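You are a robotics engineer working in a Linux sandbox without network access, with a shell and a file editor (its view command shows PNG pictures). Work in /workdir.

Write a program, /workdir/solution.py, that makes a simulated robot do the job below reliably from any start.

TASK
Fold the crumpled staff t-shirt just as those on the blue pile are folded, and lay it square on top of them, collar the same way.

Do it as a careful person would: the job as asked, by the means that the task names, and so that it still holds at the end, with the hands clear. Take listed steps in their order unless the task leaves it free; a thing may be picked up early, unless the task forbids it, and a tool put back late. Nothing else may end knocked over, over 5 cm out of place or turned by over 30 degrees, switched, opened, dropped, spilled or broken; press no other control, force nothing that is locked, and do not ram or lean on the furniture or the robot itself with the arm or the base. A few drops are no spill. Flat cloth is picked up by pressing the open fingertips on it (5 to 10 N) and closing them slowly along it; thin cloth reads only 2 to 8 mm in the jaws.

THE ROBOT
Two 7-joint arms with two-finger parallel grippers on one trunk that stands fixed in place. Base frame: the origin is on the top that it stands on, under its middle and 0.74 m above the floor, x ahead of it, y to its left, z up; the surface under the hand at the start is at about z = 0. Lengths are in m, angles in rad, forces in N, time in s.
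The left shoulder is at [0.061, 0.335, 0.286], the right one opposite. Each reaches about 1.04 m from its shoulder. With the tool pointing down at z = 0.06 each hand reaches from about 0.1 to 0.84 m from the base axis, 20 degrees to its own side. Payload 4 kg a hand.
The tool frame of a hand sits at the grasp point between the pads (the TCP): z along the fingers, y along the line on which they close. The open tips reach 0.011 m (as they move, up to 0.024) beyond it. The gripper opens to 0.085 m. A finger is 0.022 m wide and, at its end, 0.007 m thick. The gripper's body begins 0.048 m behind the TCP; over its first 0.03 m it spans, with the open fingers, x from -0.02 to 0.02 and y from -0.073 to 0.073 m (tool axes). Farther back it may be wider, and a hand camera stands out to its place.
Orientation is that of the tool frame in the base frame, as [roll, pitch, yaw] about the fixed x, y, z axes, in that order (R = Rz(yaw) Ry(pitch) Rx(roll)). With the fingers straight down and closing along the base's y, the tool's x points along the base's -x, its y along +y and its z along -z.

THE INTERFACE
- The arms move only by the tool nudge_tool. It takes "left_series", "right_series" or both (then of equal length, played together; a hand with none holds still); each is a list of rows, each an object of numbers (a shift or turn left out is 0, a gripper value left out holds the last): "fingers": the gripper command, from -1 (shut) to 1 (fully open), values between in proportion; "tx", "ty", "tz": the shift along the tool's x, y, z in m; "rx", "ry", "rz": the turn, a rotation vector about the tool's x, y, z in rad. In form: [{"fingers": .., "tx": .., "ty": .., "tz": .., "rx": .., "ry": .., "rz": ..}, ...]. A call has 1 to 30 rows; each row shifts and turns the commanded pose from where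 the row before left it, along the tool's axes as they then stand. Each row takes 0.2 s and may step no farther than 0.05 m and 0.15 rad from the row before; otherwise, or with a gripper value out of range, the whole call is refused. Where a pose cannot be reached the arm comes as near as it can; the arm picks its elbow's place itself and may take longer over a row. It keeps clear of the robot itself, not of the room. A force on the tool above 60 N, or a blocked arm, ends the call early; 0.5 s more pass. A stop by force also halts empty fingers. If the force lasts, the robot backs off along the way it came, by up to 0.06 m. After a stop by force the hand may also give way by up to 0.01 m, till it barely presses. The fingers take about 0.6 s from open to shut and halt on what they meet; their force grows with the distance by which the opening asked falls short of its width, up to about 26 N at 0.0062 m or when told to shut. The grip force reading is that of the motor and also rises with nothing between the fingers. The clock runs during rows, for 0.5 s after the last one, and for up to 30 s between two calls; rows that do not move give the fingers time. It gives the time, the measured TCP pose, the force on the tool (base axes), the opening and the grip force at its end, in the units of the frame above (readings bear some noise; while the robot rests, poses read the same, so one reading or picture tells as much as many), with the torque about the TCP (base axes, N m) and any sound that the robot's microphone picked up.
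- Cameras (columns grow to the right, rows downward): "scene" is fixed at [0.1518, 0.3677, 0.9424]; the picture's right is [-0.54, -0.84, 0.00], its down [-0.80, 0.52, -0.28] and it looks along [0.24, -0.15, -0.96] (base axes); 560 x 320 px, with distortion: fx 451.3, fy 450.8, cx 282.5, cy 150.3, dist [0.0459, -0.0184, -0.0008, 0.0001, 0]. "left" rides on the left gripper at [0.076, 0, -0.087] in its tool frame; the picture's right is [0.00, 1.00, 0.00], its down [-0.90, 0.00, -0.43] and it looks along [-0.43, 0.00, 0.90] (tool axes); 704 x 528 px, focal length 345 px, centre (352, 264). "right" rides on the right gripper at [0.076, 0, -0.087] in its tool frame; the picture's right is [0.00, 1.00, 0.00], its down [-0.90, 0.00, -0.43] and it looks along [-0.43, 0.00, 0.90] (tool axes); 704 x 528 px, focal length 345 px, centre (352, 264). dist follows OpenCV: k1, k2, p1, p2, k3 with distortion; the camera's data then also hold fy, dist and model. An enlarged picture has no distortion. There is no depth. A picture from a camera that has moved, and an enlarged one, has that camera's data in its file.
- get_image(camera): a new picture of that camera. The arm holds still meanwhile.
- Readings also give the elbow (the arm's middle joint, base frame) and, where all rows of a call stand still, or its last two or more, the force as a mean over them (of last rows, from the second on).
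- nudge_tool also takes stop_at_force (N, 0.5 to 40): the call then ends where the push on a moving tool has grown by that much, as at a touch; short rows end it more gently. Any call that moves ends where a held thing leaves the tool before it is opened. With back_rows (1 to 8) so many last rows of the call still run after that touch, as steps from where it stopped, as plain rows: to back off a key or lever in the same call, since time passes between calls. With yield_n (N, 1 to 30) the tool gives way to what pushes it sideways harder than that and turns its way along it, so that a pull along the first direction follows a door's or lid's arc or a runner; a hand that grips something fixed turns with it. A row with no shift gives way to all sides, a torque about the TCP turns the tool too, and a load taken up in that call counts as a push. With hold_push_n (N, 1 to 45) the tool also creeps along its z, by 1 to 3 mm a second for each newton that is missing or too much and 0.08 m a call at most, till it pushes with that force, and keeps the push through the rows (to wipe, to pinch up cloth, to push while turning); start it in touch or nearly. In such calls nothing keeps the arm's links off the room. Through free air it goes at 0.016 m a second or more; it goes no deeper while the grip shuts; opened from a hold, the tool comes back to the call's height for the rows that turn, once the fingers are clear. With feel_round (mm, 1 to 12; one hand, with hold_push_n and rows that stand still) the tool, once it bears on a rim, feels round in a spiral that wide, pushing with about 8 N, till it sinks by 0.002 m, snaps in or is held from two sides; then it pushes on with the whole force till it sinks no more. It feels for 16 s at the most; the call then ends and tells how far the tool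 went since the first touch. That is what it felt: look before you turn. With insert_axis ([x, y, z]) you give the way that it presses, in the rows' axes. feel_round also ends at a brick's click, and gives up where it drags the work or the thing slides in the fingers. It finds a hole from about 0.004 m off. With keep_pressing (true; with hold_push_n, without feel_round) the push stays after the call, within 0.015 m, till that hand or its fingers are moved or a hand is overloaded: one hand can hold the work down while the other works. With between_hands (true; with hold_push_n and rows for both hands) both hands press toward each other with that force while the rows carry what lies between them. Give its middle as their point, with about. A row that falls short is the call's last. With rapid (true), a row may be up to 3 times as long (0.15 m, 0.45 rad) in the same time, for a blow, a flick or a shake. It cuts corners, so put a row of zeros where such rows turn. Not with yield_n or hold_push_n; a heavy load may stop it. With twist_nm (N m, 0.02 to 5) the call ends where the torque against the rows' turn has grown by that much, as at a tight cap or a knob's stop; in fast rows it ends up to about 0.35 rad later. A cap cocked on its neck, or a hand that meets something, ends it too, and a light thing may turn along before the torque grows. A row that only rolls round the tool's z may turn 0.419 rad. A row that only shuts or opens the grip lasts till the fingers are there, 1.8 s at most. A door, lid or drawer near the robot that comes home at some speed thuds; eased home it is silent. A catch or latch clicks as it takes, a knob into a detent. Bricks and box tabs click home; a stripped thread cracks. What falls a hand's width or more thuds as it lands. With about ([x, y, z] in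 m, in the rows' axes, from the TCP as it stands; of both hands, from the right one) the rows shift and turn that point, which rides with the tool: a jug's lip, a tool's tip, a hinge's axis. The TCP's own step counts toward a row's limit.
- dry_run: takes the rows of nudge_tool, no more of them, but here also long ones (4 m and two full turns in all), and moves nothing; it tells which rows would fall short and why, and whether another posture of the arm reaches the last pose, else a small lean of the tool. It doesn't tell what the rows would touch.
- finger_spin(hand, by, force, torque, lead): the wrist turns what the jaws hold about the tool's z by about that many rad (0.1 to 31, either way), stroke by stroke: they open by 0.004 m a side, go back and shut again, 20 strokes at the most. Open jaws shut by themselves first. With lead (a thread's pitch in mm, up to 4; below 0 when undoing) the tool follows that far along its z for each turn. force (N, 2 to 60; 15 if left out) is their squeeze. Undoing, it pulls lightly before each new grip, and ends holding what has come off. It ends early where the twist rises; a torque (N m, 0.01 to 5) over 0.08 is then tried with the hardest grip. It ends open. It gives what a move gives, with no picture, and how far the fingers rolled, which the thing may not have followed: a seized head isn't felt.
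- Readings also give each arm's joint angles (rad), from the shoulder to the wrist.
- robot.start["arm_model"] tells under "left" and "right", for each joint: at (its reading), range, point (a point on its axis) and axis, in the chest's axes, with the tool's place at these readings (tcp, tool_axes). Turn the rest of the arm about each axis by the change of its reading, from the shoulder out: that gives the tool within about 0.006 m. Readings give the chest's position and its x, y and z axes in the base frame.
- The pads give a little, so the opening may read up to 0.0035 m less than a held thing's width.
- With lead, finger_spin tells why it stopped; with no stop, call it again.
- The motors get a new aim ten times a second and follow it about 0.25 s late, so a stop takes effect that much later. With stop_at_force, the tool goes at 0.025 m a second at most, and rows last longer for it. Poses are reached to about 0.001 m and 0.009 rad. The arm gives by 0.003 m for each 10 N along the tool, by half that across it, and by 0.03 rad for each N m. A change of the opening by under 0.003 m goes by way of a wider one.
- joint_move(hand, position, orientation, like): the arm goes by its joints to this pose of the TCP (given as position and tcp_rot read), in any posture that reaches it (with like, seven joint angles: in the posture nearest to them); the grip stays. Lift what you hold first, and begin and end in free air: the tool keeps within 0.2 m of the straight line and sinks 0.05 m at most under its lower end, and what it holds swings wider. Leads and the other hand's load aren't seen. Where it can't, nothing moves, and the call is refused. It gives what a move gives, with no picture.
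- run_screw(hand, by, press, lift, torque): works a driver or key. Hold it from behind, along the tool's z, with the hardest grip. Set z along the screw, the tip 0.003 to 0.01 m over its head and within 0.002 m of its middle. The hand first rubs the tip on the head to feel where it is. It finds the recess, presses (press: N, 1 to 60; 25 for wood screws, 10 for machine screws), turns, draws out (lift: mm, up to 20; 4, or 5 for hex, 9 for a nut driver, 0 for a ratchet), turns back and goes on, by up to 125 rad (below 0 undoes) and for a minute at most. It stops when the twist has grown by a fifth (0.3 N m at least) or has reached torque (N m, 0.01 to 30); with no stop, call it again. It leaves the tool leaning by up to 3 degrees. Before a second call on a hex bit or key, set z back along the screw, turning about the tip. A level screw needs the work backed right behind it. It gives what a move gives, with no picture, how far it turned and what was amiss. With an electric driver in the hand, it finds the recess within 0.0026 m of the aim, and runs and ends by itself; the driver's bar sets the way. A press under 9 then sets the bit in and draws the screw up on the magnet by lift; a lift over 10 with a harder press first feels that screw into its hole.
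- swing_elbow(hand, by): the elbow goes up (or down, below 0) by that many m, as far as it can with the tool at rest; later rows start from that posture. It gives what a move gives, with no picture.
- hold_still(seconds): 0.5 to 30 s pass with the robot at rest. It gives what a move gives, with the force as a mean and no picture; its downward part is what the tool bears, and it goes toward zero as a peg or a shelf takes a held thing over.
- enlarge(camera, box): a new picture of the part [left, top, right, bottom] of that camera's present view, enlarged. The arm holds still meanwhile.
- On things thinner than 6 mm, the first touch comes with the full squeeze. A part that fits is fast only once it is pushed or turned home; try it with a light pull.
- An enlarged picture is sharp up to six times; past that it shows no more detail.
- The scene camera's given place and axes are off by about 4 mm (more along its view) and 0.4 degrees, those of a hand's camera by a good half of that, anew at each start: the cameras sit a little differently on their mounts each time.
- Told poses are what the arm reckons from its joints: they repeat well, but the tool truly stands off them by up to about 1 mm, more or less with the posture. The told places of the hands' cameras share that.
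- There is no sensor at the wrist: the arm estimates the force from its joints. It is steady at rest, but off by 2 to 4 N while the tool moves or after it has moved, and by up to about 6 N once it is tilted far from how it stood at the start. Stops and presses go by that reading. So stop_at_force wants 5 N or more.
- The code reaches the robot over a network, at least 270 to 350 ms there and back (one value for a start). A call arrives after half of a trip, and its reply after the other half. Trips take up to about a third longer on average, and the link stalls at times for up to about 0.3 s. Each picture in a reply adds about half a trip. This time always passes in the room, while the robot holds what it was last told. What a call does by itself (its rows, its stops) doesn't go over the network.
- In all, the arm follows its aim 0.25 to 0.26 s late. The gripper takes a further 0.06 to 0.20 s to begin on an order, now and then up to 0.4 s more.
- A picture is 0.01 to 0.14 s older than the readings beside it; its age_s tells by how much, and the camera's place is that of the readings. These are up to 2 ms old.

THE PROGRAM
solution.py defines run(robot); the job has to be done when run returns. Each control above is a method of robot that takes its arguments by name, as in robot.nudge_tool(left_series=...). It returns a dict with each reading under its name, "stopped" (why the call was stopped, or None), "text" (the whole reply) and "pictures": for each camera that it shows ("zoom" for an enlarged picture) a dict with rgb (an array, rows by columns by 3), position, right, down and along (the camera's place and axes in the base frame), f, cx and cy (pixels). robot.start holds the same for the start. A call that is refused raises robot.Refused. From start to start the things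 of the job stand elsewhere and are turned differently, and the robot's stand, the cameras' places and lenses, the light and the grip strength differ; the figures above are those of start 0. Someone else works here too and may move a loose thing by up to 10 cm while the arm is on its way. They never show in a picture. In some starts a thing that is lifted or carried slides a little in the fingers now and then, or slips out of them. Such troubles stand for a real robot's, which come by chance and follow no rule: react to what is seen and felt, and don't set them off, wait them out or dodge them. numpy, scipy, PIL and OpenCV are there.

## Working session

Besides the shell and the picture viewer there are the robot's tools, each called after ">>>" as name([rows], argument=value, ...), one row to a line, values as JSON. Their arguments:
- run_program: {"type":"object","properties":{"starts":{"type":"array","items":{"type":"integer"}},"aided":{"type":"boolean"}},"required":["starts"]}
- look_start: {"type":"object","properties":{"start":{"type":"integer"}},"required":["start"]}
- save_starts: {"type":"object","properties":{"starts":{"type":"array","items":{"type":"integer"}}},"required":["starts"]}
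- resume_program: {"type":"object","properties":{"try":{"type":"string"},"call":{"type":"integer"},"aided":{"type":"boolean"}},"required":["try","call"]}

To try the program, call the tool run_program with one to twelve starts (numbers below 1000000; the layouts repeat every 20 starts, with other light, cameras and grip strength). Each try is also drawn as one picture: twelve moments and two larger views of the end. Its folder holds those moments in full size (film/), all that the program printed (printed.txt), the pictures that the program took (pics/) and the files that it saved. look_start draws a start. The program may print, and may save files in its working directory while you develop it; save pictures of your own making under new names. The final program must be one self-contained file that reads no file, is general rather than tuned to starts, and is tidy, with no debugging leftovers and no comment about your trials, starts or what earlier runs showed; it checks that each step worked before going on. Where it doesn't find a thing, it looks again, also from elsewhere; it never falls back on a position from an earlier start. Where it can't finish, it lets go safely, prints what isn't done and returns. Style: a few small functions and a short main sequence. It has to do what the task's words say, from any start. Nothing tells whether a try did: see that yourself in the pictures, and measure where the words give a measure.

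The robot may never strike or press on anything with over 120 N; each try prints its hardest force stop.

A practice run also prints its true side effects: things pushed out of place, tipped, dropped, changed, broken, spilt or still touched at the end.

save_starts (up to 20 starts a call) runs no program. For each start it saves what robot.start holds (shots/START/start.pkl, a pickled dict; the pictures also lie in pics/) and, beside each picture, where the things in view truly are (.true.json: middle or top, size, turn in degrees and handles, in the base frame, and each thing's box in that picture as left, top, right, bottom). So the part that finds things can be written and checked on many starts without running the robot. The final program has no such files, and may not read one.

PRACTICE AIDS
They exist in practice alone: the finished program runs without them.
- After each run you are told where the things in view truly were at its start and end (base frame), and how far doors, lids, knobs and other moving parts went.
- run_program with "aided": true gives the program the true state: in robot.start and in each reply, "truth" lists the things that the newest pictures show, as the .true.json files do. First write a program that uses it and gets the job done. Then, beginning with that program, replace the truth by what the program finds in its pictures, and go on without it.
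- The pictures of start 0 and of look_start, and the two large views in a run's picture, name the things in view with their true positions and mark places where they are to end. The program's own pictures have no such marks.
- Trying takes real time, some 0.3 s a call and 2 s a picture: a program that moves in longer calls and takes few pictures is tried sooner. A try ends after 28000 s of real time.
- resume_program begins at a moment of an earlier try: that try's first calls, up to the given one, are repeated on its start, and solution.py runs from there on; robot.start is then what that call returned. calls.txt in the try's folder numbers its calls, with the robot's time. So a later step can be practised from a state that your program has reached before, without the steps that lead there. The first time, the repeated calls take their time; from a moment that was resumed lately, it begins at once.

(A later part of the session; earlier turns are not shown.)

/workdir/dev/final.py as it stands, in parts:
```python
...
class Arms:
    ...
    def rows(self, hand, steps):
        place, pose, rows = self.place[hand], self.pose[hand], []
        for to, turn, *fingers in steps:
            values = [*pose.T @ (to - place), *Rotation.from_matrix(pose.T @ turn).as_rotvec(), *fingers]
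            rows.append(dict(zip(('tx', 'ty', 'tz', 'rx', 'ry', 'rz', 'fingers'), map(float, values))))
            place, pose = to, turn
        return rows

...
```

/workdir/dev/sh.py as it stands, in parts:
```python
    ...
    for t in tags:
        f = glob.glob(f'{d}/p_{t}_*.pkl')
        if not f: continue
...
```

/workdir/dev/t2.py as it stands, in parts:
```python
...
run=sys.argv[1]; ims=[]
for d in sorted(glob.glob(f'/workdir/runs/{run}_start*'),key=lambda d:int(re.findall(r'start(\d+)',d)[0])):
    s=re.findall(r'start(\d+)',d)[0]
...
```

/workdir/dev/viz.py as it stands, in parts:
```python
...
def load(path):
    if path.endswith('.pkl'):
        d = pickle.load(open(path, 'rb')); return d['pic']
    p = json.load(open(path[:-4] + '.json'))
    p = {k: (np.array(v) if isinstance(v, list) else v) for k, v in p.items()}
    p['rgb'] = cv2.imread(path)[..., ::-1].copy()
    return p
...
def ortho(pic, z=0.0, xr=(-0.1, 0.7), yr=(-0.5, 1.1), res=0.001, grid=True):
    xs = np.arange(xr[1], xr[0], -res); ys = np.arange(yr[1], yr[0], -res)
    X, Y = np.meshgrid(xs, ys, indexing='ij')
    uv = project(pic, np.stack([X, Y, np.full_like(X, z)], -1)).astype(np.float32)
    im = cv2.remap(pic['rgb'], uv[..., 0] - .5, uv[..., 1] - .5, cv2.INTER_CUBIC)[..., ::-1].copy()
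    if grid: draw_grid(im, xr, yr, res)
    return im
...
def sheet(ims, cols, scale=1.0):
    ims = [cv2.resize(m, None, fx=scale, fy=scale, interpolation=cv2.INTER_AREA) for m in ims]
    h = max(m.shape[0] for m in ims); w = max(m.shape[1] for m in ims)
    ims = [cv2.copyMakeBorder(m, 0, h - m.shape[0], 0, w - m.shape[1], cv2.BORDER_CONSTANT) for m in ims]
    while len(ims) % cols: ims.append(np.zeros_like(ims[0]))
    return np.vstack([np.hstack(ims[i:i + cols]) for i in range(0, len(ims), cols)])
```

```bash
cd /workdir/dev; for s in 21 22 23 24 25 26 27 28 29 30 31 32; do echo "== $s"; grep -v -E "^  \[|^  pic" ../runs/016_start$s/log.txt | cut -c1-200; done
```

```text
== 21
{}
spot [0.2106 0.7843]
pile 0.0301 (0.1942993551492691, 0.7995691895484924) (0.3531219959259033, 0.2856254279613495) 1.7053
neck 0.9479 [0.5542 0.5509] [0.4041 0.6062]
moved 3591 0.0936
neck 0.3485 [0.6101 0.0724] [0.6172 0.2212]
moved 3654 0.0268
logo (array([0.4612, 0.2549]), -101.5, 0.9265816)
tips [0.3843 0.0494] []
moved 3379 0.0136
logo (array([0.4569, 0.2411]), -86.5, 0.8314633)
tips [0.3916 0.0918] []
s3 [0.3898 0.0914] [0.3195 0.1247] 88.2029 [0.3904 0.4925]
moved 3713 0.0805
again [0.1476 0.8022] 1.5 0.9981
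strip 0.3895 0.3228 0.5888 (array([0.5414, 0.1975]), 15.0, 0.650574)
moved 3645 0.1693
edge -0.0928 0.0043 [0.02  0.072] [0.02   0.0094] 0.02
edge 0.0928 0.0026 [0.019] [0.0121] 0.0121
top 0.02 0.019 -0.0481 over -0.0005 0.0355 0.0481 0.0136 ridge 1.6336 [0.01  0.048] (12.0, 0.9704503)
moved 3615 0.0249
edge -0.0928 0.0036 [0.013] [0.0196] 0.0196
edge 0.0928 -0.0001 [] [] 0.0065
top 0.013 -0.0001 -0.0303 over 0.0011 0.0288 0.0378 0.0143 ridge -0.3571 [0.01  0.032] (10.5, 0.96327966)
moved 3592 0.0367
edge -0.0928 0.0032 [] [] 0.0072
edge 0.0928 -0.0004 [] [] 0.008
top 0.0032 -0.0004 -0.035 over 0.0012 0.0139 0.0553 0.0146 ridge -0.1722 [0.002 0.024] (4.0, 0.9616966)
== 22
{'bow': 0.055}
spot [0.2017 0.7859]
pile 0.0312 (0.19607073068618774, 0.7954875826835632) (0.3534347712993622, 0.28606048226356506) 1.3751
neck 1.3254 [0.5373 0.4982] [0.3941 0.5667]
moved 3615 0.0866
neck 0.1934 [0.6024 0.0645] [0.607  0.2151]
moved 3663 0.0186
logo (array([0.46  , 0.2488]), -104.0, 0.95164526)
tips [0.3806 0.0484] [(array([0.3883, 0.0473]), 63.63935712519999)]
s3 [0.3883 0.0473] [0.33   0.1049] 77.8368 [0.3805 0.4915]
moved 3713 0.052
again [0.1494 0.7977] 1.5 0.9981
strip 0.3484 0.3272 0.594 (array([0.4548, 0.2124]), -92.0, 0.9739757)
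moved 3576 0.1057
edge -0.093 0.004 [0.019] [0.02] 0.02
edge 0.093 0.0055 [0.015 0.025] [0.0099 0.0099] 0.0099
top 0.019 0.015 -0.0082 over -0.0035 0.0125 0.0284 0.0022 ridge 8.7662 [ 0.008 -0.012] (7.5, 0.90053695)
moved 3628 0.024
edge -0.093 0.0042 [0.014 0.015] [0.02 0.02] 0.02
edge 0.093 0.0035 [] [] 0.0086
top 0.014 0.0035 -0.0085 over -0.0018 0.0128 0.0323 0.002 ridge 3.4441 [ 0.004 -0.016] (0.0, 0.9630523)
moved 3625 0.024
edge -0.093 0.0041 [0.026] [0.0111] 0.0111
edge 0.093 0.0021 [] [] 0.0067
top 0.026 0.0021 -0.0139 over 0.0017 0.0056 0.0425 0.0008 ridge 0.3588 [-0.008 -0.024] (-7.5, 0.94785464)
== 23
{'zd': 0.07}
spot [0.1992 0.7903]
pile 0.0346 (0.1916663497686386, 0.7959123253822327) (0.35275644063949585, 0.2836204171180725) 1.3402
neck 0.9739 [0.5424 0.5517] [0.3923 0.6109]
moved 3635 0.0721
neck 0.4006 [0.61  0.077] [0.6143 0.2314]
moved 3620 0.0108
logo (array([0.4626, 0.2315]), -103.5, 0.9283575)
tips [0.3789 0.05  ] [(array([0.393 , 0.0626]), 79.40101884458636)]
s3 [0.393  0.0626] [0.3382 0.1252] 75.5839 [0.3798 0.4856]
moved 3718 0.0229
SETBACK fold sides: stopped in row 15 (right hand): the held thing left the tool; the commanded pose is now the measured one
logo (array([0.28  , 0.7892]), 153.5, 0.11268462)
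logo (array([0.3863, 0.562 ]), 81.0, 0.5349872)
tips [0.3789 0.05  ] []
moved 203 0.133
SETBACK fold sides: the fingers caught no cloth
logo (array([0.3834, 0.5611]), 79.0, 0.50763875)
tips [0.3789 0.05  ] []
moved 194 0.1031
SETBACK fold sides: the fingers caught no cloth
== 24
{'bow': 0.055, 'zd': 0.07}
spot [0.2125 0.7806]
pile 0.0247 (0.19597893953323364, 0.798038125038147) (0.3557872474193573, 0.2877846658229828) 1.6665
neck 0.9109 [0.5462 0.5088] [0.4038 0.5769]
moved 3519 0.0995
neck 0.6892 [0.599  0.0618] [0.6065 0.2109]
moved 3639 0.0511
logo (array([0.457 , 0.2279]), -110.0, 0.9043855)
tips [0.3882 0.0456] [(array([0.3941, 0.0665]), 65.48981793494835)]
s3 [0.3941 0.0665] [0.3392 0.1268] 76.293 [0.3786 0.4856]
moved 3712 0.0902
again [0.1492 0.7996] 1.5 0.9974
strip 0.3552 0.3214 0.6066 (array([0.4301, 0.2172]), -95.5, 0.96067494)
moved 3535 0.1929
edge -0.0939 0.0043 [0.019 0.02  0.045] [0.02   0.02   0.0108] 0.02
edge 0.0939 -0.002 [0.055] [0.0095] 0.0095
top 0.019 0.055 -0.0255 over 0.0054 0.0183 0.0482 0.009 ridge 5.3942 [ 0.016 -0.038] (6.5, 0.92784345)
moved 3615 0.0232
edge -0.0939 0.0048 [0.01  0.029 0.035 0.069 0.076] [0.0167 0.0113 0.0115 0.0101 0.0105] 0.0167
edge 0.0939 -0.0034 [] [] 0.0068
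top 0.01 -0.0034 -0.027 over 0.0055 0.0128 0.0543 0.0058 ridge 1.7558 [ 0.004 -0.054] (-3.0, 0.9619222)
== 25
{'slack': 0.005}
spot [0.21   0.7829]
pile 0.0308 (0.1960635483264923, 0.7989748120307922) (0.35447192192077637, 0.2861611545085907) 1.2991
neck 0.5813 [0.5837 0.505 ] [0.4433 0.5765]
moved 3441 0.075
neck 0.6651 [0.5904 0.052 ] [0.5994 0.1964]
moved 3669 0.042
logo (array([0.4509, 0.2371]), -113.0, 0.93699515)
tips [0.3756 0.055 ] [(array([0.3624, 0.05  ]), 71.55097520697153)]
s3 [0.3624 0.05  ] [0.3091 0.1118] 75.4908 [0.3972 0.4922]
moved 3707 0.0901
again [0.1491 0.8017] 0.0 0.9983
strip 0.3505 0.3182 0.6064 (array([0.4385, 0.2125]), -90.0, 0.9682657)
moved 3615 0.1817
edge -0.0931 0.0061 [0.02] [0.02] 0.02
edge 0.0931 0.0038 [0.023] [0.011] 0.011
top 0.02 0.023 -0.0231 over -0.0025 0.0165 0.0231 0.0105 ridge 5.197 [ 0.016 -0.024] (12.0, 0.9120354)
moved 3587 0.0276
edge -0.0931 0.0061 [0.011] [0.0166] 0.0166
edge 0.0931 0.0028 [] [] 0.0085
top 0.011 0.0028 -0.021 over -0.0019 0.0135 0.0248 0.0094 ridge 1.5479 [ 0.008 -0.034] (2.0, 0.9663821)
== 26
{'slack': 0.005, 'bow': 0.055, 'zd': 0.05}
spot [0.2054 0.7891]
pile 0.0328 (0.1910688877105713, 0.7992093563079834) (0.35431596636772156, 0.28552576899528503) 1.7111
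neck 1.2255 [0.5297 0.5352] [0.3798 0.5965]
moved 3628 0.0813
neck 0.5499 [0.6035 0.0688] [0.6066 0.2184]
moved 3640 0.0132
logo (array([0.4517, 0.2402]), -102.0, 0.8946861)
tips [0.3749 0.0498] [(array([0.3906, 0.0531]), 71.21927453072881)]
s3 [0.3906 0.0531] [0.3338 0.1118] 77.1906 [0.3979 0.5164]
moved 3719 0.0503
again [0.1447 0.8016] 1.5 0.998
strip 0.3376 0.3187 0.6125 (array([0.4459, 0.2056]), -93.5, 0.97514415)
moved 3590 0.1735
edge -0.0928 0.0037 [0.059] [0.02] 0.02
edge 0.0928 0.0031 [] [] 0.0072
top 0.059 0.0031 -0.0289 over -0.0018 0.0318 0.0307 -0.0005 ridge 2.3729 [ 0.018 -0.04 ] (8.5, 0.95770234)
moved 3608 0.008
SETBACK square up: the controller broke the call off; the robot may have moved
== 27
{'slack': 0.04, 'ur': 0.04}
spot [0.2071 0.7828]
pile 0.0267 (0.19482263922691345, 0.7971500754356384) (0.35363689064979553, 0.2861252427101135) 1.5296
neck 0.7865 [0.5208 0.5371] [0.3742 0.5969]
moved 3613 0.0996
neck 0.4764 [0.6065 0.0663] [0.6106 0.2139]
moved 3645 0.0425
logo (array([0.4798, 0.2283]), -112.0, 0.9129394)
tips [0.4227 0.0398] []
moved 3314 0.0127
logo (array([0.4769, 0.2213]), -108.0, 0.8991606)
tips [0.4391 0.0978] []
s3 [0.4459 0.1094] [0.372  0.1183] 97.8296 [0.417  0.4764]
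moved 3715 0.0808
again [0.1485 0.7996] 1.5 0.998
strip 0.35 0.3135 0.5986 (array([0.4641, 0.228 ]), -84.5, 0.9713261)
moved 3610 0.19
edge -0.0931 0.0044 [0.008] [0.0103] 0.0103
edge 0.0931 0.0003 [] [] 0.0072
top 0.008 0.0003 -0.0407 over 0.0004 0.0242 0.0436 0.0105 ridge 3.044 [0.002 0.   ] (13.5, 0.94387203)
moved 3568 0.0303
SETBACK square up: the controller broke the call off; the robot may have moved
edge -0.0931 0.0027 [] [] 0.0058
edge 0.0931 -0.0 [] [] 0.0057
top 0.0027 -0.0 -0.0177 over 0.0008 0.0073 0.0532 0.002 ridge 0.0717 [-0.006 -0.018] (5.5, 0.96965796)
moved 3584 0.0354
edge -0.0931 0.0013 [0.027] [0.02] 0.02
edge 0.0931 -0.0018 [] [] 0.0068
top 0.027 -0.0018 -0.0309 over 0.0027 -0.0007 0.0593 -0.0002 ridge -0.1332 [-0.016 -0.024] (0.0, 0.96845776)
moved 3604 0.0225
edge -0.0931 -0.019 [] [] 0.007
edge 0.0931 -0.0014 [] [] 0.0058
top -0.019 -0.0014 -0.0338 over 0.025 0.0018 0.0902 0.005 ridge 0.3503 [-0.04 -0.05] (-8.0, 0.9312275)
== 28
{'slack': 0.04, 'bow': 0.03}
spot [0.2063 0.7889]
pile 0.0335 (0.19228212535381317, 0.8011668920516968) (0.35334473848342896, 0.2842361032962799) 1.5323
neck 0.7783 [0.5884 0.4723] [0.4538 0.5487]
moved 3464 0.0762
neck 0.2515 [0.5951 0.0669] [0.6084 0.2192]
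moved 3649 0.0255
logo (array([0.4765, 0.2234]), -112.0, 0.9093216)
tips [0.4089 0.0426] []
moved 3397 0.01
logo (array([0.4785, 0.2192]), -105.0, 0.85724324)
tips [0.4155 0.0956] [(array([0.3866, 0.0766]), 99.04314563428989)]
s3 [0.3866 0.0766] [0.3517 0.1531] 66.7078 [0.4095 0.479 ]
moved 3662 0.0598
SETBACK fold sides: stopped in row 24 (right hand): the held thing left the tool; the commanded pose is now the measured one
logo (array([0.4633, 0.2576]), -95.5, 0.959845)
tips [0.4089 0.0426] [(array([0.4079, 0.0558]), 66.03470978410797)]
s3 [0.4079 0.0558] [0.3474 0.1098] 79.4347 [0.4728 0.6633]
moved 3616 0.0257
again [0.1455 0.8033] 1.5 0.9981
strip 0.363 0.312 0.5883 (array([0.4042, 0.229 ]), -77.0, 0.96655655)
moved 3611 0.1374
edge -0.0921 0.0036 [0.028] [0.02] 0.02
edge 0.0921 0.0048 [0.022] [0.012] 0.012
top 0.028 0.022 0.0044 over -0.0029 0.0249 0.0232 0.0174 ridge 8.0356 [ 0.006 -0.04 ] (18.5, 0.9511698)
moved 3599 0.0136
edge -0.0921 0.0034 [0.008 0.033] [0.0097 0.0098] 0.0098
edge 0.0921 -0.0071 [0.006] [0.0186] 0.0186
top 0.008 0.006 -0.0055 over 0.0078 0.0084 0.0308 0.0114 ridge 5.6146 [-0.014 -0.056] (14.5, 0.9576562)
== 29
{'slack': 0.04, 'bow': 0.05, 'a': 50}
spot [0.2045 0.7906]
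pile 0.0328 (0.19161920249462128, 0.7968893647193909) (0.3535589277744293, 0.2850149869918823) 1.3212
neck 0.4521 [0.5937 0.501 ] [0.4532 0.5689]
moved 3383 0.0594
neck 1.1558 [0.5809 0.0555] [0.5936 0.2045]
moved 3707 0.0469
logo (array([0.4763, 0.2376]), -111.0, 0.9289701)
tips [0.4095 0.0397] [(array([0.3844, 0.0617]), 82.13462987950754)]
s3 [0.3844 0.0617] [0.3436 0.1345] 69.2623 [0.4073 0.4668]
moved 3720 0.0156
SETBACK fold sides: stopped in row 5 (left hand): the held thing left the tool; the commanded pose is now the measured one
logo (array([ 0.4538, -0.0105]), -176.5, 0.34398425)
logo (array([0.4318, 0.0607]), 128.0, 0.82784605)
tips [0.4095 0.0397] []
moved 3711 0.0878
logo (array([0.4204, 0.0814]), -80.0, 0.7946548)
tips [0.3312 0.0295] []
s3 [0.3152 0.0317] [0.3357 0.1182] 45.9139 [0.4609 0.1824]
SETBACK fold sides: the hem is not in view
logo (array([0.4199, 0.0816]), -79.0, 0.7944294)
tips [0.4095 0.0397] []
moved 3712 0.0601
logo (array([0.3965, 0.0886]), -77.5, 0.7906971)
tips [0.3233 0.0651] []
s3 [0.2935 0.071 ] [0.3091 0.1595] 47.6813 [0.4601 0.184 ]
SETBACK fold sides: the hem is not in view
== 30
{'slack': 0.04, 'a': 34, 'bow': 0.055}
spot [0.2058 0.7863]
pile 0.0302 (0.19552181661128998, 0.7978789806365967) (0.3529145419597626, 0.28389695286750793) 1.1931
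neck 0.8246 [0.5687 0.5342] [0.422  0.5916]
moved 3510 0.0877
neck 0.2916 [0.596  0.0648] [0.6097 0.2147]
moved 3678 0.0557
logo (array([0.5052, 0.2493]), -116.0, 0.91660124)
tips [0.4144 0.0422] []
moved 3628 0.0085
logo (array([0.507 , 0.2534]), -112.5, 0.89477265)
tips [0.428  0.1146] []
s3 [0.439  0.1224] [0.365  0.1324] 97.4272 [0.4251 0.4787]
moved 3704 0.0494
again [0.1493 0.7997] 0.0 0.9986
strip 0.3677 0.3093 0.5941 (array([0.4974, 0.2357]), -84.0, 0.97330046)
moved 3632 0.1622
edge -0.0919 0.0053 [0.057] [0.02] 0.02
edge 0.0919 0.0025 [0.01  0.024] [0.0137 0.0098] 0.0137
top 0.057 0.01 -0.0295 over -0.0012 0.0356 0.0295 0.0116 ridge 5.7327 [0.01 0.05] (10.5, 0.8885311)
moved 3622 0.0041
edge -0.0919 0.0055 [0.018] [0.02] 0.02
edge 0.0919 0.0028 [] [] 0.0088
top 0.018 0.0028 -0.0232 over -0.0014 0.0247 0.0256 0.012 ridge -0.0389 [0.004 0.042] (6.5, 0.96102923)
moved 3599 0.0245
edge -0.0919 0.0054 [] [] 0.0066
edge 0.0919 0.0025 [0.017] [0.0095] 0.0095
top 0.0054 0.017 -0.0256 over -0.0015 0.0095 0.0303 0.0113 ridge -0.0608 [-0.006  0.038] (0.0, 0.9688198)
== 31
{'unroll': 1}
spot [0.2057 0.7831]
pile 0.0329 (0.195095032453537, 0.7998421788215637) (0.3539465665817261, 0.28550270199775696) 1.7498
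neck 1.0971 [0.5622 0.4837] [0.4199 0.5539]
moved 3601 0.0905
neck 0.79 [0.5974 0.0545] [0.596  0.1995]
moved 3714 0.0512
logo (array([0.4555, 0.2302]), -113.5, 0.8874365)
tips [0.3854 0.0479] [(array([0.3868, 0.0397]), 72.9440250597419)]
moved 3721 0.0245
logo (array([0.4514, 0.223 ]), -101.0, 0.89325476)
tips [0.381 0.045] [(array([0.3819, 0.0579]), 69.3777977360547)]
s3 [0.3819 0.0579] [0.323  0.1145] 78.274 [0.387  0.4929]
moved 3703 0.1069
again [0.148  0.8018] 2.0 0.9981
strip 0.3778 0.3034 0.5808 (array([0.4718, 0.2358]), -86.0, 0.9567555)
moved 3665 0.1375
edge -0.0928 0.0033 [0.009] [0.0193] 0.0193
edge 0.0928 -0.0036 [] [] 0.0078
top 0.009 -0.0036 -0.0245 over 0.0057 0.0297 0.0442 0.0105 ridge 1.3011 [0.004 0.026] (8.0, 0.92660475)
moved 3565 0.0303
edge -0.0928 -0.0022 [0.023 0.033 0.07 ] [0.0121 0.009  0.0094] 0.0121
edge 0.0928 -0.0054 [] [] 0.0078
top 0.023 -0.0054 -0.0202 over 0.0066 0.0218 0.0522 0.0105 ridge 0.2205 [0.002 0.022] (6.0, 0.9665033)
moved 3602 0.0122
edge -0.0928 -0.0116 [0.004 0.014 0.033] [0.0124 0.0122 0.0127] 0.0127
edge 0.0928 -0.0071 [0.079] [0.0098] 0.0098
top -0.0116 0.079 -0.0328 over 0.0165 0.01 0.0667 0.0099 ridge 0.31 [-0.016  0.008] (-2.5, 0.96402633)
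== 32
{'bias': 0.022, 'bow': 0.048}
spot [0.1972 0.7913]
pile 0.0353 (0.19295066595077515, 0.7965437173843384) (0.3527517318725586, 0.2844797968864441) 1.4177
neck 0.7057 [0.558  0.5479] [0.4107 0.61  ]
moved 3634 0.0886
neck 32.6693 [0.5608 0.0127] [0.5932 0.1977]
neck 21.504 [0.1768 0.5483] [0.1453 0.3711]
neck 4.1628 [0.582  0.0558] [0.595  0.1998]
moved 3620 0.0304
logo (array([0.4545, 0.2334]), -103.0, 0.9249849)
tips [0.3893 0.0469] [(array([0.3861, 0.0462]), 78.23138264760462)]
s3 [0.3861 0.0462] [0.3367 0.1124] 73.2768 [0.3655 0.4758]
moved 3719 0.0272
again [0.1463 0.7982] 1.5 0.9981
strip 0.3303 0.3212 0.6112 (array([0.4605, 0.2083]), -90.0, 0.9667459)
moved 3639 0.1772
edge -0.0922 0.004 [0.021 0.022] [0.02 0.02] 0.02
edge 0.0922 0.0045 [] [] 0.0069
top 0.021 0.0045 -0.0373 over -0.0034 0.0352 0.0397 -0.0025 ridge 8.1044 [ 0.002 -0.012] (7.5, 0.9349544)
moved 3635 0.0316
edge -0.0922 0.0041 [0.013 0.02  0.026 0.043] [0.0177 0.0122 0.0091 0.0129] 0.0177
edge 0.0922 0.0041 [] [] 0.0063
top 0.013 0.0041 -0.0377 over -0.0034 0.0192 0.0395 -0.0028 ridge 0.0417 [-0.008 -0.018] (0.0, 0.9648242)
moved 3614 0.0224
edge -0.0922 0.0043 [] [] 0.0083
edge 0.0922 0.0033 [0.019] [0.0098] 0.0098
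top 0.0043 0.019 -0.0351 over -0.0026 0.0123 0.0434 -0.0031 ridge -0.31 [-0.018 -0.024] (-5.5, 0.9599516)
```

```bash
cd /workdir/dev; cat > t4.py <<'E'
from viz import *
import glob,sys,re
run=sys.argv[1]; tags=sys.argv[2].split(','); rows=[]
res=float(sys.argv[4]) if len(sys.argv)>4 else 0.002
for d in sorted(glob.glob(f'/workdir/runs/{run}_start*'),key=lambda d:int(re.findall(r'start(\d+)',d)[0])):
  s=re.findall(r'start(\d+)',d)[0]
  if len(sys.argv)>3 and sys.argv[3]!='all' and s not in sys.argv[3].split(','): continue
  if not glob.glob(f'{d}/p_{tags[0].rstrip("*")}_*.pkl'): continue
  ims=[]; H=int(0.47/res)
  for t in tags:
    pile=t[1]=='4'; z,xr,yr=(.05,(-.04,0.43),(.58,.98)) if pile else (.01,(0.19,0.66),(-.05,.72))
    f=sorted(glob.glob(f'{d}/p_{t}_*.pkl'),key=lambda n:n.split('/p_')[1].split('_')[0])
    if f:
      im=ortho(load(f[-1]),z=z,xr=xr,yr=yr,res=res,grid=not pile); b=im[...,0][im[...,0]>im[...,2]*1.5]; im=np.clip(im*(170/np.median(b)),0,255).astype(np.uint8); t=f[-1].split('/p_')[1].split('_')[0]
      if pile: cv2.rectangle(im,(int((yr[1]-.943)/res),int((xr[1]-.372)/res)),(int((yr[1]-.659)/res),int((xr[1]-.012)/res)),(0,255,255),1)
    else: im=np.zeros((H,int((yr[1]-yr[0])/res),3),np.uint8)
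    im=cv2.copyMakeBorder(im,0,max(0,H-im.shape[0]),0,0,0)[:H]; cv2.putText(im,s+' '+t,(25,30),0,.5,(255,0,255),2); ims.append(im)
  rows.append(np.hstack(ims))
cv2.imwrite('o.png',sheet(rows,int(sys.argv[5]) if len(sys.argv)>5 else 1,1))
E
python3 t4.py 016 'v3,v4,v4*' all 0.0016 2; cp o.png o1.png; python3 t4.py 016 'v2,v2b,v2c' all 0.002 2
```

```text
(no output)
```

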